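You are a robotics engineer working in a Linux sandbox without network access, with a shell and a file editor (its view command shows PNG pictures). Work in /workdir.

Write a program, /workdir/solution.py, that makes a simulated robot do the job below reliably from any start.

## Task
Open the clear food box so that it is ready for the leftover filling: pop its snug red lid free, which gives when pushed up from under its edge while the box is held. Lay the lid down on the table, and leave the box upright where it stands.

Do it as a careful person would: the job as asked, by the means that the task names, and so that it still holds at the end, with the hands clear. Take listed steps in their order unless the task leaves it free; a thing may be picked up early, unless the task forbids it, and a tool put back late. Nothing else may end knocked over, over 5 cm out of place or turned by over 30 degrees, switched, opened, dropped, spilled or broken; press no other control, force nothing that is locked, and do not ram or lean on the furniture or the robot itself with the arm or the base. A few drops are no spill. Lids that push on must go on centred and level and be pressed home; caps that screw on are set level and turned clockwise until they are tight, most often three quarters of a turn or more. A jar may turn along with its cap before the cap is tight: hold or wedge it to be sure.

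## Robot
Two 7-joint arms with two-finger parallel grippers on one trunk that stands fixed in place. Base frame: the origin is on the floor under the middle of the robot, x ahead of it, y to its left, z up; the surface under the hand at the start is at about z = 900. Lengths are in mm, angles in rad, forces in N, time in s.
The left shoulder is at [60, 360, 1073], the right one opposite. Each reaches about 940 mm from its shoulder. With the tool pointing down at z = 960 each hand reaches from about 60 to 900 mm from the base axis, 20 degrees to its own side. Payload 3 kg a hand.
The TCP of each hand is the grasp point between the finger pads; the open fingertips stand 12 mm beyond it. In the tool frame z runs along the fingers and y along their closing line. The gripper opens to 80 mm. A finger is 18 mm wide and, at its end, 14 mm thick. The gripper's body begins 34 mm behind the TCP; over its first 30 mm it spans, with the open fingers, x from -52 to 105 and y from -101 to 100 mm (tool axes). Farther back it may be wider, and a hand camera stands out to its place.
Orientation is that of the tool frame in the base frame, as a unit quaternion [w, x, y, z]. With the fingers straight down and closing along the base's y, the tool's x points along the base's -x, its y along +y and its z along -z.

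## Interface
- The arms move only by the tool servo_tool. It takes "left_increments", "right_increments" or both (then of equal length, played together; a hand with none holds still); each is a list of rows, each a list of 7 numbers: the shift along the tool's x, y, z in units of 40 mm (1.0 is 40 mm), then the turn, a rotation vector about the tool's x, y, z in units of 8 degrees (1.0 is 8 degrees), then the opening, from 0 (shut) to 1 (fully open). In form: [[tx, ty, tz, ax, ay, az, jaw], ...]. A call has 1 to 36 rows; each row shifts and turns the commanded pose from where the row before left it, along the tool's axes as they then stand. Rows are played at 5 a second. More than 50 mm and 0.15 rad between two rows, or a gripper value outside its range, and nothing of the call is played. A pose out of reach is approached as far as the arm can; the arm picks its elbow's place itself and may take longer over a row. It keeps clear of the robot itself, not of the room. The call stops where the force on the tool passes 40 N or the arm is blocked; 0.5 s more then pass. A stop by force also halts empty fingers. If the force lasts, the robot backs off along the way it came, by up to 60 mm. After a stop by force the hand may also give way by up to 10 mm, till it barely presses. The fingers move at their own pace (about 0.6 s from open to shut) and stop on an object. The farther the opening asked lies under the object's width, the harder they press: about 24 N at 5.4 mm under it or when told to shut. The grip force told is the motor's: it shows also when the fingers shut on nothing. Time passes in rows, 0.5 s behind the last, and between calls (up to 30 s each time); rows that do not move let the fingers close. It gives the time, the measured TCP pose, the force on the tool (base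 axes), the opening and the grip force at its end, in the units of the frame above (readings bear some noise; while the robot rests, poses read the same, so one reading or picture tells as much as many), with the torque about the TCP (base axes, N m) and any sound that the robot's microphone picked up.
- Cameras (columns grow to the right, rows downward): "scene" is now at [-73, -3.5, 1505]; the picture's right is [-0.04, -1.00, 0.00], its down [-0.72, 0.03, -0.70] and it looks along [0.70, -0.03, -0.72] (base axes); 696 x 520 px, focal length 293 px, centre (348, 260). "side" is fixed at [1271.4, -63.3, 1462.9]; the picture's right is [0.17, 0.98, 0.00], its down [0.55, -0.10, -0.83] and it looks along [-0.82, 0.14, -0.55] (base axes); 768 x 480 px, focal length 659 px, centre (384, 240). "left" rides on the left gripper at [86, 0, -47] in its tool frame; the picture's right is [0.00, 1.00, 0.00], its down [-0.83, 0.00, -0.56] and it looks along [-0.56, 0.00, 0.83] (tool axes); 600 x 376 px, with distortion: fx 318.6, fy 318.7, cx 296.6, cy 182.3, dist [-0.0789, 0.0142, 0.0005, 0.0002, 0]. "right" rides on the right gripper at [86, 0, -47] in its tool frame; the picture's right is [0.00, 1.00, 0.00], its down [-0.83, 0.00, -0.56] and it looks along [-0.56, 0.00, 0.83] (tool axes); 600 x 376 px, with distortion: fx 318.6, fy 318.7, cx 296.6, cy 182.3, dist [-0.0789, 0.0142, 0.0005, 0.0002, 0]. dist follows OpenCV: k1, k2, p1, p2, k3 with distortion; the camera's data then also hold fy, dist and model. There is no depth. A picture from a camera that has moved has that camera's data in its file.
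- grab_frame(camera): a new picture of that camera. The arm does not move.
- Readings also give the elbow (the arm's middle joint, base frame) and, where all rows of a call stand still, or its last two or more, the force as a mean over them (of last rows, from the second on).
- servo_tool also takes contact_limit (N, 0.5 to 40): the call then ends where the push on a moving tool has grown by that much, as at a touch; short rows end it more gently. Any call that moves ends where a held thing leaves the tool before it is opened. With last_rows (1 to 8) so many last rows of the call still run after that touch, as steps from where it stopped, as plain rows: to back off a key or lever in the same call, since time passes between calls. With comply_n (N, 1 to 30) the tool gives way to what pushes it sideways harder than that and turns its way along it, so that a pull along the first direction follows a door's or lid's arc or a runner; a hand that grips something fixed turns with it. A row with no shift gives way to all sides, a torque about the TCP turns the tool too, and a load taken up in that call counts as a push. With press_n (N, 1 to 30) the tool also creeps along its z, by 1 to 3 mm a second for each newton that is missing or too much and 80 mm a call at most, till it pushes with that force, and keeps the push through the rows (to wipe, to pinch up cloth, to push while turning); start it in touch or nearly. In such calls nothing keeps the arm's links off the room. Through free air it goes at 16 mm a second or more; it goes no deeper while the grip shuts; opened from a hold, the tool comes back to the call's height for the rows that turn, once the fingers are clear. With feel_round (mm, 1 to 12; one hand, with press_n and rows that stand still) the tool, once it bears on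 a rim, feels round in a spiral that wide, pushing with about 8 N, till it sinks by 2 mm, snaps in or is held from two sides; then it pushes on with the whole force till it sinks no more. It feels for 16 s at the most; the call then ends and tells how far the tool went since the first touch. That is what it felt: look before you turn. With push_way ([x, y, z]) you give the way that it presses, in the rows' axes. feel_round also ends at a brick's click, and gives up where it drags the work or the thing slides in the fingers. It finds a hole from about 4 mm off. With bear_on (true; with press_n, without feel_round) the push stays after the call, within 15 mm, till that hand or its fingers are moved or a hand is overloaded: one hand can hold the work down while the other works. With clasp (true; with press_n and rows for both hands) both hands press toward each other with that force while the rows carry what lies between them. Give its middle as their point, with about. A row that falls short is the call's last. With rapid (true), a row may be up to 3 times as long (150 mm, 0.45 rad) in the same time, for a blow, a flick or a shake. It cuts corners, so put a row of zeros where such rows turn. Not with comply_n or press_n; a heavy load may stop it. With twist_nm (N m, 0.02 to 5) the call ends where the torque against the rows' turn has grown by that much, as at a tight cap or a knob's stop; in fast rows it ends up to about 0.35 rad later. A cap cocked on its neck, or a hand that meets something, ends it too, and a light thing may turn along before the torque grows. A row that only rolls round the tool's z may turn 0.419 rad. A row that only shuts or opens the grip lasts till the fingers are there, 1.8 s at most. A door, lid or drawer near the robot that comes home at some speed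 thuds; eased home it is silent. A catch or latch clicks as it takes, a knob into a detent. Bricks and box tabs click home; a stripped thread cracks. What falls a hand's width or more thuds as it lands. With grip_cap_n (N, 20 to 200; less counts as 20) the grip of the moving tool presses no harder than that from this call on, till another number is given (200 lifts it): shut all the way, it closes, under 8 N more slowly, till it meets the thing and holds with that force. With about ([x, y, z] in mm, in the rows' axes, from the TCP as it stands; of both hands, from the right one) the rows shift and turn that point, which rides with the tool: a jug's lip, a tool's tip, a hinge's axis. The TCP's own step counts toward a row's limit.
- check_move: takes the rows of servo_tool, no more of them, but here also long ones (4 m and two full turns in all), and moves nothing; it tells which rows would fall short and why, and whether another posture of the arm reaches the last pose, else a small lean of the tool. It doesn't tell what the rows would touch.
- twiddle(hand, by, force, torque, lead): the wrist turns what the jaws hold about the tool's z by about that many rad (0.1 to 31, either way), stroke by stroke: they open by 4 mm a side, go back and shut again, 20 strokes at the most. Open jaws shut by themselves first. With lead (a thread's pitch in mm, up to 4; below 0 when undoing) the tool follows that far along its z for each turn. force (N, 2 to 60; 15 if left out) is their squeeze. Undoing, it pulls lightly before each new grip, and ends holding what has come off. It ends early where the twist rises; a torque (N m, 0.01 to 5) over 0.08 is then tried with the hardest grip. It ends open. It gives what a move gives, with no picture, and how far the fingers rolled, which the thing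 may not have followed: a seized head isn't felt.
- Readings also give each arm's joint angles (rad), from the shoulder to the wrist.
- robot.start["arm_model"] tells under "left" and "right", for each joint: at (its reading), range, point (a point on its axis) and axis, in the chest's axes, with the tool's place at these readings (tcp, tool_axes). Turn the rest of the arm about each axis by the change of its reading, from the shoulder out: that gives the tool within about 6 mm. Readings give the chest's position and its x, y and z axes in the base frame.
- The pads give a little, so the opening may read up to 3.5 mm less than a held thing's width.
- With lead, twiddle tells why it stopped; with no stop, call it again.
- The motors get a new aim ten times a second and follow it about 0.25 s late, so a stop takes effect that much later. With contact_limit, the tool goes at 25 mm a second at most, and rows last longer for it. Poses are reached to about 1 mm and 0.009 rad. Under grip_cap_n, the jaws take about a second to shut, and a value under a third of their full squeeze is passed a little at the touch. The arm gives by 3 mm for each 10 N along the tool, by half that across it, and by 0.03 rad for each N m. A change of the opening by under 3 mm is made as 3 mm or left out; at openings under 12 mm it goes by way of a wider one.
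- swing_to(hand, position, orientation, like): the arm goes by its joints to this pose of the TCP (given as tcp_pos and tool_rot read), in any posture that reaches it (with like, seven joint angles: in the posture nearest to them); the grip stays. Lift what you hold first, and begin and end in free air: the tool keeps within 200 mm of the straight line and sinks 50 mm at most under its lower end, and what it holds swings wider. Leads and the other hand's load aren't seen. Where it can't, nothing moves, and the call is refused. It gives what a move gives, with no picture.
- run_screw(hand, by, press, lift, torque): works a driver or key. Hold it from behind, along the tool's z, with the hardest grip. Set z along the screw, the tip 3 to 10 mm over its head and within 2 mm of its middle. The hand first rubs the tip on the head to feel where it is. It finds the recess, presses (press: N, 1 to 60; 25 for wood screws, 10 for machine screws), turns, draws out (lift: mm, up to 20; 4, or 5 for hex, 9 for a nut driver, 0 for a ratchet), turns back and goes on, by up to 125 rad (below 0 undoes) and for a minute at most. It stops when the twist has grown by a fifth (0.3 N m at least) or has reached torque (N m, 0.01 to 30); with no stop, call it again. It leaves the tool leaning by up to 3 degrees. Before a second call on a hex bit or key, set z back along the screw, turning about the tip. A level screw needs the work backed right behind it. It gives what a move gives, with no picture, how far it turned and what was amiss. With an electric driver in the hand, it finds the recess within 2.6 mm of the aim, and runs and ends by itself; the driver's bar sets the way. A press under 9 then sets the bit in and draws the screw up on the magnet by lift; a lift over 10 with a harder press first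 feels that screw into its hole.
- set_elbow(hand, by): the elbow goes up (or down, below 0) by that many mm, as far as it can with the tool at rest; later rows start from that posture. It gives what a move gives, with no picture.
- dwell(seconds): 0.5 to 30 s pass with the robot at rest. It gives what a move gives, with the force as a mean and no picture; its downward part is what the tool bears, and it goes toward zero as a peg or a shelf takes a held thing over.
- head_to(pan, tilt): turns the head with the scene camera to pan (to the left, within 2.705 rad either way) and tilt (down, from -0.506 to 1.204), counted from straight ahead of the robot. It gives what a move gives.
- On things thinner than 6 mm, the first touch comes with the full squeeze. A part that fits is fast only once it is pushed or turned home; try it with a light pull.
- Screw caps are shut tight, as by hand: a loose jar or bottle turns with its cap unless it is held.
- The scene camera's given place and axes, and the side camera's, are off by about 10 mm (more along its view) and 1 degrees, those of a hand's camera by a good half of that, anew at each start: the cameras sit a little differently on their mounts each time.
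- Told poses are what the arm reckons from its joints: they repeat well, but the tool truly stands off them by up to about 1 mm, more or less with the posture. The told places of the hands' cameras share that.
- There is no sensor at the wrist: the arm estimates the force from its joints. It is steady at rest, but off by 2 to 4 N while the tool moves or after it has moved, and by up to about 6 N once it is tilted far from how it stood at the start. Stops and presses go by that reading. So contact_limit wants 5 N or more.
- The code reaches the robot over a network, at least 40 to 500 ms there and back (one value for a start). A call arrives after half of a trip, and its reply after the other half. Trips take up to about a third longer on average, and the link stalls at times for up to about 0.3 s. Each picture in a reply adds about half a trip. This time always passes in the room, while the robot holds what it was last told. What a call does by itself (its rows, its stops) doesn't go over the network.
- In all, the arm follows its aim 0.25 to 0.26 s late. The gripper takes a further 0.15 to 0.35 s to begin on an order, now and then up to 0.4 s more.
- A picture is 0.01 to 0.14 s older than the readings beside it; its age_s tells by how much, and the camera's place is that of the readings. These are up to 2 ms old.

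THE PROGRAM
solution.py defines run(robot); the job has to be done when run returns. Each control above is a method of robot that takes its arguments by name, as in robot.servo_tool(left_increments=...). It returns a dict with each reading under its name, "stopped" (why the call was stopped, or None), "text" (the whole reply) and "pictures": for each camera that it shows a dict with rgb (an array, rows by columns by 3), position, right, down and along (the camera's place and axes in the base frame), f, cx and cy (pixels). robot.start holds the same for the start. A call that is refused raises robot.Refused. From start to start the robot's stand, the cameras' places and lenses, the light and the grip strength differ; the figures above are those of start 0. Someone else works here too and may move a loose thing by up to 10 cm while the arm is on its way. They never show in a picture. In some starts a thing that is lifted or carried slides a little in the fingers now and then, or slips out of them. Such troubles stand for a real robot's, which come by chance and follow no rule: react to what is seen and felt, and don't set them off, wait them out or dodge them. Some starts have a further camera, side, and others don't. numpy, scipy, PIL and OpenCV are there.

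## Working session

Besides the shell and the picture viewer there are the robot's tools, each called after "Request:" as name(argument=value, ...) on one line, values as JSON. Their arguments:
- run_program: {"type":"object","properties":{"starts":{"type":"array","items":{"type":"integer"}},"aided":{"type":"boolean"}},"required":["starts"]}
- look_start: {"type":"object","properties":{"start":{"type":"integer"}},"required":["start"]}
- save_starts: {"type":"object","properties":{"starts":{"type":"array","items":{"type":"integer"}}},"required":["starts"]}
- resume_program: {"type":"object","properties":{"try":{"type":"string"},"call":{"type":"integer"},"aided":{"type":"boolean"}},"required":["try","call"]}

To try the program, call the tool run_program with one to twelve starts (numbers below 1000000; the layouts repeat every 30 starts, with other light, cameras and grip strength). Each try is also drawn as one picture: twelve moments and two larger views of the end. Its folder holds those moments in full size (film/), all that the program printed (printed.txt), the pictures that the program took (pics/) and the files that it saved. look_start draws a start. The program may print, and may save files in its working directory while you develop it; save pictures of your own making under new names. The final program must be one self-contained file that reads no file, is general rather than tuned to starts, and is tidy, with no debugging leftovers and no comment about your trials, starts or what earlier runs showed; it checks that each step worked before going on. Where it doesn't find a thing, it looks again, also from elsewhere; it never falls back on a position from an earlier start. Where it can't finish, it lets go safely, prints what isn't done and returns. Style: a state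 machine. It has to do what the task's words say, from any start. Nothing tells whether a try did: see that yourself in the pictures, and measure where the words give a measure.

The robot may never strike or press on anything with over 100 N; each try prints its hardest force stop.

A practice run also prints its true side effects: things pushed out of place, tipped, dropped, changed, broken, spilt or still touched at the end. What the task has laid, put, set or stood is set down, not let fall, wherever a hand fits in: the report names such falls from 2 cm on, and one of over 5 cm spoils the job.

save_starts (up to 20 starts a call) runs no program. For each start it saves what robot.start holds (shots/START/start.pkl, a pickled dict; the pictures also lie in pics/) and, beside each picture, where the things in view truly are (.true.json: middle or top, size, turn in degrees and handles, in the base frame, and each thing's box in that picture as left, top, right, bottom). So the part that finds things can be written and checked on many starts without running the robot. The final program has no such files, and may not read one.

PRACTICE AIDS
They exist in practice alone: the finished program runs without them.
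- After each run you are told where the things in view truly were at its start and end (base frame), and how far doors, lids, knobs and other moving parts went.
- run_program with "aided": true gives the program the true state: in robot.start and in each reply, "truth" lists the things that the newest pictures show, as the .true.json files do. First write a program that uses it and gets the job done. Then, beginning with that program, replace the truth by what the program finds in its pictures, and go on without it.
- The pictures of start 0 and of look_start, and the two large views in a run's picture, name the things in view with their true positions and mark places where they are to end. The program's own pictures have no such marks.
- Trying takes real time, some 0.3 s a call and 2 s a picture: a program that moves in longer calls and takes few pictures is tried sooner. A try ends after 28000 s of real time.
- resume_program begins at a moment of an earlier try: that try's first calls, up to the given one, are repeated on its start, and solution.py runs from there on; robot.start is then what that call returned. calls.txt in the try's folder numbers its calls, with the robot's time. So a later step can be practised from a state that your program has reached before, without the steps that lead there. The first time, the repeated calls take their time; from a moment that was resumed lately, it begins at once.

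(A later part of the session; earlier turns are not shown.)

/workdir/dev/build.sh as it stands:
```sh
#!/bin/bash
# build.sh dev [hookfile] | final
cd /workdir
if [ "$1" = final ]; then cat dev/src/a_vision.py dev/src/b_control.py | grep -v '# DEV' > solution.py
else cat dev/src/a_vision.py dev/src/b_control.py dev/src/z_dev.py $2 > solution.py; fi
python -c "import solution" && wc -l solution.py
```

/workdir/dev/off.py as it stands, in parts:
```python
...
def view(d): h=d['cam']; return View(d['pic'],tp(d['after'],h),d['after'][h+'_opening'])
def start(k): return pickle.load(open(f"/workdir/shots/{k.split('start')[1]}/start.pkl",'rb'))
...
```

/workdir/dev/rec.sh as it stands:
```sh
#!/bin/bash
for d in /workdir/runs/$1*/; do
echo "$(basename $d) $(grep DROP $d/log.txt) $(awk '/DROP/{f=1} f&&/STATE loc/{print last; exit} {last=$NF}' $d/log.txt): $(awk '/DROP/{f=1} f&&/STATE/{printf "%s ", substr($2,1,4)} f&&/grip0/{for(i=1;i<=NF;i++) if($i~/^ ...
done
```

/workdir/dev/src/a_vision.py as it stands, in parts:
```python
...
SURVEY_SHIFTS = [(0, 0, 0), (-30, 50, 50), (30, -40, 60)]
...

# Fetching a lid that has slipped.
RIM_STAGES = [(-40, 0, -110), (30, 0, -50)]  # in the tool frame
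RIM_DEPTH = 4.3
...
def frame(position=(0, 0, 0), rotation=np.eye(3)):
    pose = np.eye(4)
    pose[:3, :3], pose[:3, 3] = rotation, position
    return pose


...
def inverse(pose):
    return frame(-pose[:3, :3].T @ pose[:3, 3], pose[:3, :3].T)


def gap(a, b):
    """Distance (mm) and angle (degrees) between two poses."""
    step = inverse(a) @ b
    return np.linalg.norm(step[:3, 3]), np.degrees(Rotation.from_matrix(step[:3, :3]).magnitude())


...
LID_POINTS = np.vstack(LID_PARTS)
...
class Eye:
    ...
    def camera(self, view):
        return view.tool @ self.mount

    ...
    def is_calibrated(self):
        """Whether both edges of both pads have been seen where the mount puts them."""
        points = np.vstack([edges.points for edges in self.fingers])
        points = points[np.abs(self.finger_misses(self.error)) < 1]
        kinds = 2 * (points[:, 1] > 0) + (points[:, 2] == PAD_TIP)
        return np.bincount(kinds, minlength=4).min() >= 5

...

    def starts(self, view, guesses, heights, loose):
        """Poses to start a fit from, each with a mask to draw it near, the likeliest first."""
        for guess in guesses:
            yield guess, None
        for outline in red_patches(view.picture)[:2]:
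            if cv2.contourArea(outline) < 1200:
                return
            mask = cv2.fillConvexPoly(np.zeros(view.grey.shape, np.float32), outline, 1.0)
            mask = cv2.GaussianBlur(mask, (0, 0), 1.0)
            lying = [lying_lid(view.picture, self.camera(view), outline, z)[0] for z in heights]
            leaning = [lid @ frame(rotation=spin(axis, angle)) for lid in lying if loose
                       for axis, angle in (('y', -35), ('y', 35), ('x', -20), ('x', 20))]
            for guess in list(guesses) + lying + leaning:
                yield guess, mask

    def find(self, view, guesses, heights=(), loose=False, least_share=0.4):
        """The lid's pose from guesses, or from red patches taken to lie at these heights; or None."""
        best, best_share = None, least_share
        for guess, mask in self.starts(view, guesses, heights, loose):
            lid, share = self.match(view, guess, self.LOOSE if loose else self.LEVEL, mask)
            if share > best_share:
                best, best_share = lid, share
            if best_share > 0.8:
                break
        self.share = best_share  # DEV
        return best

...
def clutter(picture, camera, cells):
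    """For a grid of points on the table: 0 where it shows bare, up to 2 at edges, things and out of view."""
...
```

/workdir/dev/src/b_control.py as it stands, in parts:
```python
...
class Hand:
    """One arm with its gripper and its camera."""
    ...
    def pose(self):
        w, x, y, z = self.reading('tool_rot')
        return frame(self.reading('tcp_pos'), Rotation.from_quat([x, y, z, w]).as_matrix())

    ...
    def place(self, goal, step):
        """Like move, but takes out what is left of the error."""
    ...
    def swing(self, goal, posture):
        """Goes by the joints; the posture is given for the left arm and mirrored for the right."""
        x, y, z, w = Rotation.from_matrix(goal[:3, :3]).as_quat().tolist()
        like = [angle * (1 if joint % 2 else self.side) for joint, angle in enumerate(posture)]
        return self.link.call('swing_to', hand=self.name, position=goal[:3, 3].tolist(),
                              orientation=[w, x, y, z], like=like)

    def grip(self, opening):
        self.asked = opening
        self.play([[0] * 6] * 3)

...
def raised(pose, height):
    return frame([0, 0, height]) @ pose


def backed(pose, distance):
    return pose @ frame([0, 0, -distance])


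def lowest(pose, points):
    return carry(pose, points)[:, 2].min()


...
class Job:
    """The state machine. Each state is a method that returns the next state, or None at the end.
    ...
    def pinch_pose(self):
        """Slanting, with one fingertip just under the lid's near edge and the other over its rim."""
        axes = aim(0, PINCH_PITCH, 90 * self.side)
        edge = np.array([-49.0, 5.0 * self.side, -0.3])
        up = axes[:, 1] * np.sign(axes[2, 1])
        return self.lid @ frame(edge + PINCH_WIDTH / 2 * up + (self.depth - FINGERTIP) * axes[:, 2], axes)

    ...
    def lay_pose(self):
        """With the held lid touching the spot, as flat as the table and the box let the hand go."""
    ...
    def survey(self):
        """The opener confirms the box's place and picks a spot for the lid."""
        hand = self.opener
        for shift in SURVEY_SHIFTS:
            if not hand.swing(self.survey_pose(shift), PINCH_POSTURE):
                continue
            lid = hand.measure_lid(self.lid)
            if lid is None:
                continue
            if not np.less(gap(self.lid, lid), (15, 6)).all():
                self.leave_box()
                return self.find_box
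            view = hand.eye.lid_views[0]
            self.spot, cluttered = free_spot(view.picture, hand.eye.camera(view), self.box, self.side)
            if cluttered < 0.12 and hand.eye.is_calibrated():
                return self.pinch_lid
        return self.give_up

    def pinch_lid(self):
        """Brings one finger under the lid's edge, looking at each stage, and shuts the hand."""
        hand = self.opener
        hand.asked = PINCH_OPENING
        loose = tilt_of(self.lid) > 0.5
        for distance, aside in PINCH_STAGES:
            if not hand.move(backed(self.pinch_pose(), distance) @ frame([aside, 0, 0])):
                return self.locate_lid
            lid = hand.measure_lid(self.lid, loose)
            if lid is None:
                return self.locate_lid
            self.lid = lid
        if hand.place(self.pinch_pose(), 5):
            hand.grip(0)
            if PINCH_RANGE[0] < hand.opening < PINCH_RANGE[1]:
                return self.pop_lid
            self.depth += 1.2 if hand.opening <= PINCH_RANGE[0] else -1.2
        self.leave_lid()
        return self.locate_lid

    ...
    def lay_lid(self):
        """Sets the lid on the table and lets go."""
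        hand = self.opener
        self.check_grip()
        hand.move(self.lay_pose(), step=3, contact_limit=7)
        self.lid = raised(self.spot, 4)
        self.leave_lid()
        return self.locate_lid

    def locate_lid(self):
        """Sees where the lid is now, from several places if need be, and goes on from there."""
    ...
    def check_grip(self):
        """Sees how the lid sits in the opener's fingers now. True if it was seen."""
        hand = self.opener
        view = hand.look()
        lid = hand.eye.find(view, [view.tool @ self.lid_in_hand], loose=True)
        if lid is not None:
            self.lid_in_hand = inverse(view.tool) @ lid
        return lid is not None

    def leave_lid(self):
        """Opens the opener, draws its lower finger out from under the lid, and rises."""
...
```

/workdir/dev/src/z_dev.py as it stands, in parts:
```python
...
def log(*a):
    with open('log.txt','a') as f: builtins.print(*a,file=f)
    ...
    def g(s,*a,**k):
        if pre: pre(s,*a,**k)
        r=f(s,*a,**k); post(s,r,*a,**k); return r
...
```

Request:
run_program(starts=[306], aided=true)

```text
start 306: the program ran to its end; ended at 76 s after 58 calls; force stops 0; side effects: none; picture: runs/022_start306/film.png
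truly, at the start (base frame, mm): food box middle [780.0, 50.0, 930.0], turned -90.0 degrees; lid middle [780.0, 50.0, 959.0], turned -90.0 degrees; right table drawer middle [829.0, -250.0, 778.0], slid to 0.0 (shut 0.0, open 360.0)
truly, at the end (base frame, mm): food box middle [780.0, 50.0, 930.0], turned -90.0 degrees; lid middle [664.0, 209.0, 913.0], turned -90.0 degrees; right table drawer middle [829.0, -250.0, 778.0], slid to 0.0 (shut 0.0, open 360.0); left table drawer middle [829.0, 350.0, 778.0], slid to 0.0 (shut 0.0, open 360.0); stained baking tray middle [1089.0, -310.0, 912.0], turned -89.0 degrees; glass mixing bowl middle [1103.0, 52.0, 951.0], turned -90.0 degrees; pumpkin filling middle [1098.0, 51.0, 932.0]; burnt pumpkin scrap middle [1182.0, -176.0, 904.0], turned -90.0 degrees
truly, parts that move: right table drawer slides from 0 (shut) to 360 (open) mm: 0 at the start, 0 to 0 on the way, 0 at the end; left table drawer slides from 0 (shut) to 360 (open) mm: 0 at the start, 0 to 0 on the way, 0 at the end
Done: the box stands open in its place and its lid lies on the table.
```

```bash
cd /workdir; grep -E ' l |STATE|TEXT' runs/022_start306/log.txt | sed -E 's/F\[[^]]*\]//; s/food\[\S+ //; s/lid\[\S+ //' | cut -c1-400
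```

```text
STATE find_box
STATE hold_box
STATE survey
  25.5 l swing  [ 610.3  279.7 1130.5] err[ 0.4  0.2 -0.4]  op80.0   J [0.98, -0.33, -0.8, 2.33, -0.57, 0.59, -1.01]
STATE pinch_lid
  29.7 l move  [ 650.9   88.5 1040.6] err[-0.  -0.9  0.1]  op40.0   J [1.0, 0.2, -0.64, 2.14, -1.18, 0.2, -0.05]
  33.0 l move  [698.1  65.5 993.7] err[-0.5 -0.2 -1. ]  op40.0   J [0.96, 0.44, -0.63, 1.97, -1.04, 0.11, -0.09]
  35.9 l move  [718.6  55.9 977.1] err[0.6 0.8 0.8]  op40.0   J [0.9, 0.53, -0.58, 1.89, -0.98, 0.09, -0.13]
  39.3 l move  [731.9  55.4 964.6] err[ 0.7 -0.1  0.9]  op40.0   J [0.86, 0.58, -0.55, 1.84, -0.95, 0.08, -0.14]
  40.2 l move  [732.   55.3 963.7] err[ 0.8 -0.2 -0. ]  op40.0   J [0.87, 0.58, -0.56, 1.84, -0.96, 0.09, -0.13]
  41.1 l move  [730.7  55.5 963.6] err[-0.5 -0.  -0.1]  op40.0   J [0.89, 0.59, -0.58, 1.84, -0.98, 0.07, -0.11]
  42.8 l grip0 g34.0  [731.   55.4 964.9]   op19.2   J [0.89, 0.58, -0.58, 1.85, -0.98, 0.06, -0.1]
STATE pop_lid
  46.3 l move  [730.3  55.2 977.9] err[-0.7 -0.2 -1. ]  op19.1  pop J [0.86, 0.55, -0.55, 1.85, -0.96, 0.09, -0.16]
  49.0 l move  [730.9  55.9 992.5] err[-0.1  0.5 -0.4]  op19.1   J [0.85, 0.52, -0.53, 1.86, -0.95, 0.11, -0.18]
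STATE carry_lid
  56.6 l move  [619.  214.4 951.3] err[-1.1 -0.5 -0.1]  op19.1   J [1.27, 0.69, -1.29, 2.04, -1.91, -0.52, 0.82]
STATE lay_lid
  59.6 l move  [620.  215.1 939.5] err[ 0.1  0.3 -0.1]  op19.1   J [1.18, 0.6, -1.18, 2.06, -1.93, -0.42, 0.78]
  61.3 l grip32 g0.1  [620.  215.  939.6]   op32.1   J [1.18, 0.6, -1.18, 2.06, -1.93, -0.42, 0.78]
  62.6 l move  [611.6 215.2 942.7] err[0.8 0.2 0.1]  op32.1   J [1.22, 0.57, -1.2, 2.09, -1.94, -0.41, 0.78]
  64.1 l move  [ 587.5  215.2 1032.8] err[-0.4  0.4  0.2]  op32.1   J [1.49, 0.54, -1.49, 2.01, -2.28, -0.57, 1.13]
STATE locate_lid
  65.3 l move FAIL [ 594.6  216.8 1057.4] err[-15.3  -2.7 -43.5]  op32.1   J [1.27, 0.33, -1.12, 1.85, -2.85, -0.58, 1.63]
      TEXT time: 65.3 | left_tcp_pos: [594.6, 216.8, 1057.4] | left_tool_rot: [0.203, 0.678, 0.676, 0.204] | left_wrist_force: [-1.0, -0.4, -0.3] | left_ft_torque: [0.01, 0.03, 0.12] | left_opening: 32.1 | left_grip_force: 0.1 | left_joint angles: [1.267, 0.33, -1.119, 1.854, -2.854, -0.576, 1.628] | left_elbow: [171.9, 252.1, 1360.0] | left hand out of reach, approached as far as the arm can: row
STATE check_box
```

```bash
cd /workdir
python - <<'E'
p='dev/src/b_control.py'; s=open(p).read()
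def rep(a,b):
    global s
    assert s.count(a)==1,a; s=s.replace(a,b)
rep('''        hand = self.opener
        for shift in SURVEY_SHIFTS:
            if not hand.swing(''','''        hand, spots = self.opener, []
        for shift in SURVEY_SHIFTS:
            if not hand.swing(''')
rep('''            self.spot, cluttered = free_spot(view.picture, hand.eye.camera(view), self.box, self.side)
            if cluttered < 0.12 and hand.eye.is_calibrated():
                return self.pinch_lid
        return self.give_up
''','''            spots.append(free_spot(view.picture, hand.eye.camera(view), self.box, self.side))
            if spots[-1][1] < BARE:
                break
        self.spot, cluttered = min(spots, key=lambda spot: spot[1], default=(None, np.inf))
        return self.pinch_lid if cluttered < NEARLY_BARE else self.give_up
''')
rep("        if hand.place(self.pinch_pose(), 5):","        if hand.eye.is_calibrated() and hand.place(self.pinch_pose(), 5):")
rep('''        hand.move(self.lay_pose(), step=3, contact_limit=7)
        self.lid = raised(self.spot, 4)
''','''        hand.move(self.lay_pose(), step=3, contact_limit=7)
        height = lowest(hand.pose @ self.lid_in_hand, LID_POINTS) - self.table_z
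        if hand.holds and height > 4:
            hand.move(raised(hand.pose, -height), step=3, contact_limit=7)
        self.lid = raised(self.spot, 4)
''')
rep('''        lid = hand.eye.find(view, [view.tool @ self.lid_in_hand], loose=True)
        if lid is not None:
            self.lid_in_hand = inverse(view.tool) @ lid
        return lid is not None
''','''        expected = view.tool @ self.lid_in_hand
        lid = hand.eye.find(view, [expected], loose=True)
        seen = lid is not None and gap(expected, lid)[0] < 40
        if seen:
            self.lid_in_hand = inverse(view.tool) @ lid
        return seen
''')
open(p,'w').write(s)
p='dev/src/a_vision.py'; s=open(p).read()
rep("def starts(self","def seeds(self"); rep("self.starts(","self.seeds(")
rep('"""Poses to start a fit from, each','"""Poses to begin a fit from, each')
rep('''
# Fetching a lid''','''
# Laying it down: a spot's share of clutter.
BARE = 0.12
NEARLY_BARE = 0.3

# Fetching a lid''')
open(p,'w').write(s)
E
cat > dev/hook_fault2.py <<'E'

import os,re
_run=run
def run(robot):
    c=int(re.search(r'start(\d+)',os.getcwd()).group(1))%6
    log('DROP fault',c)
    if c in (0,1):   # false tension alarm at the first or second stage
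        t=Job.tension; n=[0]
        def tension(s):
            n[0]+=1; return t(s)+(20 if n[0]==2+c else 0)
        Job.tension=tension
    if c==2:   # a spot far to the side, where the wrist runs out
        global free_spot
        free_spot=lambda p,cam,box,side:(box@frame([-150,300,0]),0.0)
    if c==3:   # the last descent ends early
        mv=Hand.move; n=[0]
        def move(s,*g,**k):
            if k.get('contact_limit')==7 and not n[0]:
                n[0]=1; mv(s,raised(g[0],10),**k); return False
            return mv(s,*g,**k)
        Hand.move=move
    if c in (4,5):   # drop onto the box, far layout
        cl=Job.carry_lid; d=[]
        def carry_lid(s):
            if d: return cl(s)
            d.append(1); hand=s.opener; lid=hand.pose@s.lid_in_hand
            hand.move(frame([*((0.1 if c==4 else 0.25)*(s.spot-lid)[:2,3]),0])@hand.pose,step=12)
            hand.asked=34; hand.move(backed(hand.pose,12),step=15); hand.grip(0); s.leave_lid()
            return s.locate_lid
        Job.carry_lid=carry_lid
    _run(robot)
E
dev/build.sh dev dev/hook_fault2.py
```

```text
1064 solution.py
```

Request:
run_program(starts=[0,1,2,3,4,5], aided=true)

```text
start 0: the program ran to its end; ended at 120 s after 77 calls; force stops 0; side effects: none; picture: runs/023_start0/film.png
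truly, at the start (base frame, mm): food box middle [780.0, 50.0, 930.0], turned -90.0 degrees; lid middle [780.0, 50.0, 959.0], turned -90.0 degrees
truly, at the end (base frame, mm): food box middle [779.0, 51.0, 930.0], turned -90.0 degrees; lid middle [667.0, 90.0, 913.0], turned -90.0 degrees; right table drawer middle [829.0, -250.0, 778.0], slid to 0.0 (shut 0.0, open 360.0); stained baking tray middle [1089.0, -310.0, 912.0], turned -89.0 degrees; glass mixing bowl middle [1103.0, 52.0, 951.0], turned -90.0 degrees; pumpkin filling middle [1098.0, 51.0, 932.0]; left table drawer middle [829.0, 350.0, 778.0], slid to 0.0 (shut 0.0, open 360.0); burnt pumpkin scrap middle [1182.0, -176.0, 904.0], turned -90.0 degrees
truly, parts that move: right table drawer slides from 0 (shut) to 360 (open) mm: 0 at the start, 0 to 0 on the way, 0 at the end; left table drawer slides from 0 (shut) to 360 (open) mm: 0 at the start, 0 to 0 on the way, 0 at the end
Done: the box stands open in its place and its lid lies on the table.

start 1: the program ran to its end; ended at 115 s after 82 calls; force stops 0; side effects: none; picture: runs/023_start1/film.png
truly, at the start (base frame, mm): food box middle [830.0, 0.0, 930.0], turned -90.0 degrees; lid middle [830.0, 0.0, 959.0], turned -90.0 degrees
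truly, at the end (base frame, mm): food box middle [830.0, 0.0, 930.0], turned -90.0 degrees; lid middle [716.0, 77.0, 913.0], turned -90.0 degrees; right table drawer middle [879.0, -300.0, 778.0], slid to 0.0 (shut 0.0, open 360.0); stained baking tray middle [1139.0, -360.0, 912.0], turned -89.0 degrees; glass mixing bowl middle [1152.0, 2.0, 951.0], turned -90.0 degrees; pumpkin filling middle [1148.0, 1.0, 932.0]; left table drawer middle [879.0, 300.0, 778.0], slid to 0.0 (shut 0.0, open 360.0); burnt pumpkin scrap middle [1232.0, -226.0, 904.0], turned -90.0 degrees
truly, parts that move: right table drawer slides from 0 (shut) to 360 (open) mm: 0 at the start, 0 to 0 on the way, 0 at the end; left table drawer slides from 0 (shut) to 360 (open) mm: 0 at the start, 0 to 0 on the way, 0 at the end
Done: the box stands open in its place and its lid lies on the table.

start 2: the program ran to its end; ended at 72 s after 56 calls; force stops 0; side effects: none; picture: runs/023_start2/film.png
truly, at the start (base frame, mm): food box middle [780.0, 0.0, 930.0], turned -90.0 degrees; lid middle [780.0, 0.0, 959.0], turned -90.0 degrees
truly, at the end (base frame, mm): food box middle [780.0, 0.0, 930.0], turned -90.0 degrees; lid middle [630.0, 301.0, 913.0], turned -90.0 degrees; right table drawer middle [829.0, -300.0, 778.0], slid to 0.0 (shut 0.0, open 360.0); left table drawer middle [829.0, 300.0, 778.0], slid to 0.0 (shut 0.0, open 360.0); stained baking tray middle [1089.0, -360.0, 912.0], turned -89.0 degrees; glass mixing bowl middle [1102.0, 2.0, 951.0], turned -90.0 degrees; pumpkin filling middle [1098.0, 1.0, 932.0]; burnt pumpkin scrap middle [1182.0, -226.0, 904.0], turned -90.0 degrees
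truly, parts that move: right table drawer slides from 0 (shut) to 360 (open) mm: 0 at the start, 0 to 0 on the way, 0 at the end; left table drawer slides from 0 (shut) to 360 (open) mm: 0 at the start, 0 to 0 on the way, 0 at the end
Done: the box stands open in its place and its lid lies on the table.

start 3: the program ran to its end; ended at 74 s after 57 calls; force stops 0; side effects: none; picture: runs/023_start3/film.png
truly, at the start (base frame, mm): food box middle [780.0, 50.0, 930.0], turned -90.0 degrees; lid middle [780.0, 50.0, 959.0], turned -90.0 degrees
truly, at the end (base frame, mm): food box middle [780.0, 50.0, 930.0], turned -90.0 degrees; lid middle [663.0, 90.0, 913.0], turned -91.0 degrees; right table drawer middle [829.0, -250.0, 778.0], slid to 0.0 (shut 0.0, open 360.0); stained baking tray middle [1089.0, -310.0, 912.0], turned -89.0 degrees; glass mixing bowl middle [1103.0, 52.0, 951.0], turned -90.0 degrees; pumpkin filling middle [1098.0, 51.0, 932.0]; left table drawer middle [829.0, 350.0, 778.0], slid to 0.0 (shut 0.0, open 360.0); burnt pumpkin scrap middle [1182.0, -176.0, 904.0], turned -90.0 degrees
truly, parts that move: right table drawer slides from 0 (shut) to 360 (open) mm: 0 at the start, 0 to 0 on the way, 0 at the end; left table drawer slides from 0 (shut) to 360 (open) mm: 0 at the start, 0 to 0 on the way, 0 at the end
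Done: the box stands open in its place and its lid lies on the table.

start 4: the program ran to its end; ended at 97 s after 80 calls; force stops 0; side effects: none; picture: runs/023_start4/film.png
truly, at the start (base frame, mm): food box middle [830.0, 0.0, 930.0], turned -90.0 degrees; lid middle [830.0, 0.0, 959.0], turned -90.0 degrees
truly, at the end (base frame, mm): food box middle [830.0, 0.0, 930.0], turned -90.0 degrees; lid middle [717.0, 56.0, 913.0], turned -91.0 degrees; right table drawer middle [879.0, -300.0, 778.0], slid to 0.0 (shut 0.0, open 360.0); stained baking tray middle [1139.0, -360.0, 912.0], turned -89.0 degrees; glass mixing bowl middle [1152.0, 2.0, 951.0], turned -90.0 degrees; pumpkin filling middle [1148.0, 1.0, 932.0]; left table drawer middle [879.0, 300.0, 778.0], slid to 0.0 (shut 0.0, open 360.0); burnt pumpkin scrap middle [1232.0, -226.0, 904.0], turned -90.0 degrees
truly, parts that move: right table drawer slides from 0 (shut) to 360 (open) mm: 0 at the start, 0 to 0 on the way, 0 at the end; left table drawer slides from 0 (shut) to 360 (open) mm: 0 at the start, 0 to 0 on the way, 0 at the end
Done: the box stands open in its place and its lid lies on the table.

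start 5: the program ran to its end; ended at 70 s after 56 calls; force stops 0; side effects: none; picture: runs/023_start5/film.png
truly, at the start (base frame, mm): food box middle [780.0, 0.0, 930.0], turned -90.0 degrees; lid middle [780.0, 0.0, 959.0], turned -90.0 degrees
truly, at the end (base frame, mm): food box middle [780.0, 0.0, 930.0], turned -90.0 degrees; lid middle [707.0, 23.0, 949.0], turned -87.0 degrees; right table drawer middle [829.0, -300.0, 778.0], slid to 0.0 (shut 0.0, open 360.0); stained baking tray middle [1089.0, -360.0, 912.0], turned -89.0 degrees; glass mixing bowl middle [1102.0, 2.0, 951.0], turned -90.0 degrees; pumpkin filling middle [1098.0, 1.0, 932.0]; left table drawer middle [829.0, 300.0, 778.0], slid to 0.0 (shut 0.0, open 360.0); burnt pumpkin scrap middle [1182.0, -226.0, 904.0], turned -90.0 degrees
truly, parts that move: right table drawer slides from 0 (shut) to 360 (open) mm: 0 at the start, 0 to 0 on the way, 0 at the end; left table drawer slides from 0 (shut) to 360 (open) mm: 0 at the start, 0 to 0 on the way, 0 at the end
Not done: the lid is not seen lying on the table.
```

```bash
cd /workdir; dev/rec.sh 023 | cut -c1-260; for s in 2 3; do awk '/STATE carry/{f=1} /STATE loc/{f=0} f' runs/023_start$s/log.txt | grep -v TEXT | sed -E 's/food\[\S+ //' | cut -c1-200; done
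```

```text
023_start0 DROP fault 0 -0.27]: find hold (op77.8) surv pinc (op19.2) pop_ loca pinc (op19.2) pop_ carr lay_ loca chec | food[779,51,930]y0t0 lid[667,90,913]y0t3  END True True True
023_start1 DROP fault 1 -0.53]: find hold (op77.5) surv pinc (op19.2) pop_ loca pinc (op18.9) pop_ carr lay_ loca chec | food[830,0,930]y0t0 lid[716,77,913]y0t3  END True True True
023_start2 DROP fault 2 1.2]: find hold (op77.9) surv pinc (op18.9) pop_ carr lay_ loca F chec | food[780,0,930]y0t0 lid[630,301,913]y0t3  END True True True
023_start3 DROP fault 3 -0.44]: find hold (op77.7) surv pinc (op19.2) pop_ carr lay_ loca chec | food[780,50,930]y0t0 lid[663,90,913]y-1t3  END True True True
023_start4 DROP fault 4 -0.55]: find hold (op77.8) surv pinc (op19.1) pop_ (op0.0) loca fetc (op10.6) carr lay_ loca chec | food[830,0,930]y0t0 lid[717,56,913]y-1t3  END True True True
023_start5 DROP fault 5 -0.24]: find hold (op78.0) surv pinc (op19.1) pop_ (op0.0) loca fetc chec | food[780,0,930]y0t0 lid[707,23,949]y3t90  END True False True
STATE carry_lid
  54.5 l move  [586.  304.7 949. ] err[ 0.5 -0.4 -0.6] F[3.6, 0.1, -0.7] op18.9   lid[632,300,933]y0t12 J [0.75, 0.25, -0.79, 2.16, -2.46, -0.26, 0.98]
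STATE lay_lid
    find#10 [631.1 299.8 924.9] h-0.0 t11.2 share 0.75 cal True
  57.2 l move  [585.4 305.9 938.9] err[0.2 0.7 0.7] F[3.2, 1.0, 0.9] op18.9   lid[632,301,923]y0t12 J [0.61, 0.23, -0.65, 2.19, -2.41, -0.21, 0.91]
  58.9 l grip31 g0.1  [585.6 305.9 938.4]  F[3.1, 0.4, -0.8] op30.8   lid[630,301,913]y0t3 J [0.61, 0.23, -0.65, 2.19, -2.41, -0.21, 0.91]
  60.1 l move  [576.8 306.4 941. ] err[ 0.3  0.4 -0.4] F[3.3, -0.5, -1.5] op30.8   lid[630,301,913]y0t3 J [0.67, 0.21, -0.7, 2.22, -2.43, -0.2, 0.92]
  61.6 l move  [ 553.7  306.4 1032.4] err[-0.1  0.   1. ] F[4.3, -0.2, -1.6] op30.8   lid[630,301,913]y0t3 J [1.64, 0.21, -1.68, 2.16, -2.64, -0.43, 1.2]
STATE carry_lid
  53.8 l move  [621.2  93.1 949.8] err[ 0.7 -1.2 -0. ] F[0.3, -0.3, 2.1] op18.9   lid[668,90,935]y1t12 J [0.96, 0.3, -0.58, 2.23, -0.88, 0.15, -0.28]
STATE lay_lid
    find#10 [666.1  89.5 926. ] h0.9 t11.0 share 0.59 cal True
  56.2 l move  [619.1  94.5 948.9] err[-0.4 -0.1  0.1] F[0.0, -0.5, 0.4] op18.9   lid[665,90,933]y0t13 J [0.91, 0.29, -0.53, 2.25, -0.82, 0.11, -0.35]
  57.7 l move  [619.4  94.2 940. ] err[ 0.3 -0.3  0.7] F[1.5, -0.9, 3.7] op18.9   lid[665,90,924]y0t13 J [0.93, 0.31, -0.56, 2.24, -0.85, 0.09, -0.31]
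  59.2 l grip31 g0.2  [619.5  94.3 938.5]  F[2.2, 0.1, 2.6] op31.1   lid[663,90,913]y-1t3 J [0.92, 0.32, -0.55, 2.24, -0.84, 0.09, -0.32]
  60.5 l move  [610.4  94.8 941.9] err[0.  0.2 0.4] F[1.6, 0.5, 1.1] op31.1   lid[663,90,913]y-1t3 J [0.95, 0.29, -0.57, 2.27, -0.87, 0.1, -0.28]
  62.1 l move  [ 587.5   95.3 1031.8] err[-0.1  0.   0.3] F[0.6, 1.1, 1.3] op31.1   lid[663,90,913]y-1t3 J [0.94, 0.02, -0.5, 2.33, -0.78, 0.32, -0.44]
```

```bash
cd /workdir && cat dev/build.sh && dev/build.sh final && wc solution.py && sed -n 1,330p solution.py
```

```text
#!/bin/bash
# build.sh dev [hookfile] | final
cd /workdir
if [ "$1" = final ]; then cat dev/src/a_vision.py dev/src/b_control.py | grep -v '# DEV' > solution.py
else cat dev/src/a_vision.py dev/src/b_control.py dev/src/z_dev.py $2 > solution.py; fi
python -c "import solution" && wc -l solution.py
989 solution.py
  989  5120 43306 solution.py
"""Open the clear food box: one hand holds the box, the other pops the red lid
from under its edge and lays it on a free patch of the table.

Lengths are in mm. Poses are 4 x 4 matrices. The lid's frame lies in the middle
of its skirt's lower edge: x across the lid, y along it, z up. The box's frame
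lies on the table under that of the closed lid.
"""
import cv2
import numpy as np
from scipy.spatial.transform import Rotation

# The things.
ROUGH_TABLE_Z = 900.0
LID_HALF = np.array([48.4, 85.3])
LID_CORNER = 29.8
LID_PROFILE = [(0.0, 0.0), (-0.2, 14.3), (2.0, 16.0), (6.0, 16.6)]  # (inset, height)
LID_TOP = 16.6
LID_SEAT = 51.3  # the closed lid's lower edge over the table
LID_RIM = 11.5
FLAP = [(-24.3, 24.3), (83.6, 85.6), (-9.1, 11.7)]
BOX_HALF = np.array([45.0, 81.0])
BOX_CORNER = 26.0
BOX_TOP = 61.0

# The fingers as their hand's camera sees them, in the tool frame.
PAD_SIDE = 8.9
PAD_THICKNESS = 9.43
PAD_TIP = 9.4

# The robot.
SHOULDER = np.array([60.0, 360.0, 1073.0])
FULL_OPENING = 80.0
FINGERTIP = 12.0
HAND_CLEARANCE = 6.0

# Looking for the box: places of the left hand (the right one opposite) and the head's pan.
LOOKOUTS = [(None, None), ((600, 200, 1230), 0.0), ((540, 430, 1230), 0.5), ((470, 250, 1300), -0.5)]
LOOKOUT_POSTURE = [0.0, -0.1, 0.0, 1.9, 0.0, 1.3, 0.0]

# Holding the box: (distance from its middle, height over the table) of the TCP.
HOLD_STAGES = [(190, 190), (140, 70), (110, 33)]
HOLD = (63, 33)
HOLD_PITCH = 26
HOLD_POSTURE = [-0.16, 0.89, -0.15, 1.28, -1.13, 1.03, -1.16]
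BOX_GRIP = (72.0, 79.3)

# Taking the lid.
SURVEY = (-170, 230, 230)
SURVEY_SHIFTS = [(0, 0, 0), (-30, 50, 50), (30, -40, 60)]
PINCH_STAGES = [(110, 35), (45, 10), (18, 0)]  # (back along the fingers, toward the camera)
PINCH_PITCH = 43
PINCH_POSTURE = [0.36, 0.47, 0.07, 1.79, -1.2, 0.5, 0.0]
PINCH_DEPTH = 3.1  # of the lower fingertip past the lid's edge; more would catch the box too
PINCH_WIDTH = 20.6
PINCH_OPENING = 40.0
PINCH_RANGE = (17.0, 20.3)
RELEASE_GAP = 12.5
POP_STAGES = [(14, 2), (28, 4)]  # (height, mm a row)

# Laying it down: a spot's share of clutter.
BARE = 0.12
NEARLY_BARE = 0.3

# Fetching a lid that has slipped.
RIM_STAGES = [(-40, 0, -110), (30, 0, -50)]  # in the tool frame
RIM_DEPTH = 4.3
RIM_OPENING = 22.0
RIM_RANGE = (6.0, 15.0)


# ------------------------------------------------------------------ geometry

def frame(position=(0, 0, 0), rotation=np.eye(3)):
    pose = np.eye(4)
    pose[:3, :3], pose[:3, 3] = rotation, position
    return pose


def turn(vector):
    return cv2.Rodrigues(np.asarray(vector, float))[0]


def spin(axis, degrees):
    return turn(np.eye(3)['xyz'.index(axis)] * np.radians(degrees))


def nudge(six):
    return frame(six[:3], turn(six[3:]))


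def carry(pose, points):
    return np.asarray(points, float) @ pose[:3, :3].T + pose[:3, 3]


def inverse(pose):
    return frame(-pose[:3, :3].T @ pose[:3, 3], pose[:3, :3].T)


def gap(a, b):
    """Distance (mm) and angle (degrees) between two poses."""
    step = inverse(a) @ b
    return np.linalg.norm(step[:3, 3]), np.degrees(Rotation.from_matrix(step[:3, :3]).magnitude())


def tilt_of(pose):
    return np.degrees(np.arccos(min(1.0, abs(pose[2, 2]))))


def heading_of(pose):
    return np.degrees(np.arctan2(-pose[0, 1], pose[1, 1]))


def aim(heading, pitch, roll):
    """Tool axes: z heads and dips as given; with roll 180 the camera is on top."""
    return spin('z', heading) @ spin('y', 90 + pitch) @ spin('z', roll)


def ring(half, corner, inset, height):
    arc = np.radians(np.linspace(0, 90, 7))
    quarter = half - corner + (corner - inset) * np.c_[np.cos(arc), np.sin(arc)]
    side = np.vstack([quarter, quarter[::-1] * [-1, 1]])
    return np.c_[np.vstack([side, -side]), np.full(4 * len(arc), height)]


def block(xs, ys, zs):
    return np.array([[x, y, z] for x in xs for y in ys for z in zs], float)


LID_PARTS = [np.vstack([ring(LID_HALF, LID_CORNER, *level) for level in LID_PROFILE]),
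             block(*FLAP), block(*FLAP) * [1, -1, 1]]
LID_POINTS = np.vstack(LID_PARTS)
HAND_POINTS = np.vstack([block((-18, 18), np.linspace(-101, 101, 9), (-34,)),
                         block((-52, 105), (-20, 20), (-34,)),
                         block((-9, 9), (-35, 35), (-12,)), block((-9, 9), (-26, 26), (FINGERTIP,))])


# ------------------------------------------------------------------ pictures

def told_camera(picture):
    return frame(picture['position'], np.c_[picture['right'], picture['down'], picture['along']])


def project(picture, points):
    """Pixels of points given in the camera's frame."""
    depth = np.maximum(points[..., 2], 5.0)
    x, y = points[..., 0] / depth, points[..., 1] / depth
    k1, k2, p1, p2, k3 = picture.get('dist', (0, 0, 0, 0, 0))
    r2 = x * x + y * y
    gain = 1 + r2 * (k1 + r2 * (k2 + r2 * k3))
    u = x * gain + 2 * p1 * x * y + p2 * (r2 + 2 * x * x)
    v = y * gain + 2 * p2 * x * y + p1 * (r2 + 2 * y * y)
    return np.stack([picture['cx'] + picture['f'] * u,
                     picture['cy'] + picture.get('fy', picture['f']) * v], -1)


def onto_level(picture, camera, pixels, height):
    """Where the rays through these pixels meet a level plane (x, y)."""
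    matrix = np.array([[picture['f'], 0, picture['cx']],
                       [0, picture.get('fy', picture['f']), picture['cy']], [0, 0, 1.0]])
    flat = cv2.undistortPoints(np.asarray(pixels, float).reshape(-1, 1, 2), matrix,
                               np.array(picture.get('dist', (0, 0, 0, 0, 0)), float))[:, 0]
    rays = np.c_[flat, np.ones(len(flat))] @ camera[:3, :3].T
    return camera[:2, 3] + rays[:, :2] * ((camera[2, 3] - height) / np.maximum(-rays[:, 2:], 1e-3))


def inside(picture, pixels, margin=5):
    height, width = picture['rgb'].shape[:2]
    return (pixels >= margin).all(-1) & (pixels <= [width - 1 - margin, height - 1 - margin]).all(-1)


def sample(image, pixels):
    pixels = pixels.astype(np.float32)
    return cv2.remap(image, pixels[..., 0], pixels[..., 1], cv2.INTER_LINEAR,
                     borderMode=cv2.BORDER_REPLICATE)


def redness(rgb):
    """Near 0 for wood, grey and white under warm or cool light; over 0.5 for the lid."""
    return (rgb[..., 0] - 2 * rgb[..., 1] + rgb[..., 2]) / (rgb[..., 0] + 20)


def red_patches(picture):
    """Convex outlines of the patches that have a deep red core, the largest first."""
    red = cv2.GaussianBlur(redness(picture['rgb'].astype(np.float32)), (0, 0), 0.8)
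    red -= np.median(red)
    mask = cv2.morphologyEx((red > 0.18).astype(np.uint8), cv2.MORPH_CLOSE, np.ones((9, 9), np.uint8))
    _, labels, stats, _ = cv2.connectedComponentsWithStats(mask)
    outlines = []
    for label in 1 + np.argsort(-stats[1:, cv2.CC_STAT_AREA])[:12]:
        patch = labels == label
        if patch.sum() >= 25 and np.percentile(red[patch], 95) > 0.33:
            outlines.append(cv2.convexHull(cv2.findNonZero(patch.astype(np.uint8)))[:, 0])
    return outlines


def lying_lid(picture, camera, outline, height):
    """A level lid with its lower edge at this height under an outline, and its misfit in size."""
    ground = onto_level(picture, camera, outline, height + LID_TOP / 2).astype(np.float32)
    middle, size, angle = cv2.minAreaRect(ground)
    heading = (angle + (90 if size[0] > size[1] else 0) + 90) % 180 - 90
    misfit = np.abs(np.log((np.sort(size) + 1) / (2 * LID_HALF + [10, 0]))).sum()
    return frame([*middle, height], spin('z', heading)), misfit


def across(image, pixels, normals, reach):
    """The image along each normal, in half pixels, 2 pixels past the reach."""
    offsets = np.arange(-reach - 2, reach + 2.1, 0.5)
    lines = pixels[:, None] + offsets[:, None] * normals[:, None]
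    tangents = (normals[:, ::-1] * [1, -1])[:, None]
    return sum(sample(image, lines + k * tangents) for k in (-1.5, 0, 1.5)) / 3


def rise(profiles):
    return profiles[:, 6:-2] - profiles[:, 2:-6]


def peak(scores, reach):
    """Index, offset in pixels and height of each row's peak; height 0 where it has none."""
    rows = np.arange(len(scores))
    best = np.clip(scores.argmax(1), 1, scores.shape[1] - 2)
    a, b, c = (scores[rows, best + k] for k in (-1, 0, 1))
    real = (b >= a) & (b >= c)
    offsets = 0.5 * best - reach + real * 0.25 * (a - c) / np.minimum(a - 2 * b + c, -1e-6)
    return best, offsets, b * real


def lid_outline(picture, lid_in_camera, spacing=6):
    """Points on the lid's silhouette: in the lid, in the picture, their normals and trust."""
    parts = [carry(lid_in_camera, part) for part in LID_PARTS]
    flats = [(p[:, :2] / np.maximum(p[:, 2:], 5) * picture['f']).astype(np.float32) for p in parts]
    hulls = [cv2.convexHull(flat, returnPoints=False)[:, 0] for flat in flats]
    points, ways = [], []
    for index, (part, flat, hull) in enumerate(zip(parts, flats, hulls)):
        after = np.roll(hull, -1)
        lengths = np.clip(np.linalg.norm(flat[after] - flat[hull], axis=1), 1e-6, 900)
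        ends = np.cumsum(lengths)
        stations = np.arange(spacing / 2, ends[-1], spacing)
        edge = np.searchsorted(ends, stations)
        a, b = part[hull[edge]], part[after[edge]]
        share = (1 - (ends[edge] - stations) / lengths[edge])[:, None]
        za, zb = np.maximum(a[:, 2:], 5), np.maximum(b[:, 2:], 5)
        spots = a + (b - a) * share * za / (share * za + (1 - share) * zb)
        seen = spots[:, :2] / np.maximum(spots[:, 2:], 5) * picture['f']
        free = (np.abs(seen) < 1.4 * picture['f']).all(1)
        for other in range(len(parts)):
            if other != index:
                cover = flats[other][hulls[other]]
                free &= np.array([cv2.pointPolygonTest(cover, (float(x), float(y)), True) < -2
                                  for x, y in seen], bool)
        points.append(spots[free])
        ways.append((b - a)[free])
    points, ways = np.vstack(points), np.vstack(ways)
    pixels = project(picture, points)
    tangents = project(picture, points + 0.01 * ways) - pixels
    normals = tangents[:, ::-1] * [1, -1] / (np.linalg.norm(tangents, axis=1)[:, None] + 1e-12)
    # Where the view grazes the lid's glossy top, glare blurs the silhouette.
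    outward = np.cross(ways, points)
    upward = outward @ lid_in_camera[:3, 2] / (np.linalg.norm(outward, axis=1) + 1e-12)
    trust = np.where(upward > 0.55, 0.1, 1.0)
    keep = inside(picture, pixels)
    return carry(inverse(lid_in_camera), points[keep]), pixels[keep], normals[keep], trust[keep]


def finger_marks(opening):
    """Points on the dark pads' outer and far edges, with the way out of the pad at each."""
    points, ways = [], []
    for side in (-1, 1):
        for z in np.linspace(-7, 6, 12):
            points.append([PAD_SIDE, side * (opening / 2 + PAD_THICKNESS), z])
            ways.append([0, side, 0])
        for y in np.linspace(2.5, 7, 8):
            points.append([PAD_SIDE, side * (opening / 2 + y), PAD_TIP])
            ways.append([0, 0, 1])
    return np.array(points), np.array(ways, float)


def finger_outline(picture, opening, mount):
    points, ways = finger_marks(opening)
    pixels, out, along = (project(picture, carry(inverse(mount), points + shift))
                          for shift in (0, ways, np.cross([1, 0, 0], ways)))
    normals = (along - pixels)[:, ::-1] * [1, -1]
    normals *= (np.sign(((out - pixels) * normals).sum(1)) / np.linalg.norm(normals, axis=1))[:, None]
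    return points, pixels, normals


class Edges:
    """Edges found in one picture, each matched to a point of a model."""

    def __init__(self, picture, points, pixels, normals, offsets, found, trust=1.0):
        self.picture, self.sought = picture, len(points)
        self.points, self.normals = points[found], normals[found]
        self.pixels = (pixels + offsets[:, None] * normals)[found]
        self.trust = (trust * np.ones(len(points)))[found]

    def misses(self, model_in_camera):
        seen = project(self.picture, carry(model_in_camera, self.points))
        return ((seen - self.pixels) * self.normals).sum(1)


class View:
    """A picture of a hand's camera, with the tool's pose and opening."""

    def __init__(self, picture, tool, opening):
        self.picture, self.tool, self.opening = picture, tool, opening
        self.rgb = picture['rgb'].astype(np.float32)
        self.grey = self.rgb.mean(2)

    def finger_edges(self, mount, reach):
        points, pixels, normals = finger_outline(self.picture, self.opening, mount)
        _, offsets, steps = peak(rise(across(self.grey, pixels, normals, reach)), reach)
        return Edges(self.picture, points, pixels, normals, offsets,
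                     (steps > 8) & inside(self.picture, pixels))

    def lid_edges(self, lid_in_camera, reach, mask=None):
        """The lid's edges, in the colours or else roughly in a mask."""
        points, pixels, normals, trust = lid_outline(self.picture, lid_in_camera)
        if not len(points):
            return Edges(self.picture, points, pixels, normals, np.zeros(0), np.zeros(0, bool))
        if mask is not None:
            _, offsets, steps = peak(-rise(across(mask, pixels, normals, reach)), reach)
            return Edges(self.picture, points, pixels, normals, offsets, steps > 0.3)
        colours = across(self.rgb, pixels, normals, reach)
        best, offsets, steps = peak(np.linalg.norm(rise(colours), axis=2), reach)
        red, rows = redness(colours), np.arange(len(points))
        within, without = red[rows, best], red[rows, best + 8]
        found = (steps > 10) & (within - without > 0.08) & (without < 0.3)
        return Edges(self.picture, points, pixels, normals, offsets, found, trust)


def robust_step(misses, guess, spread, tolerance):
```

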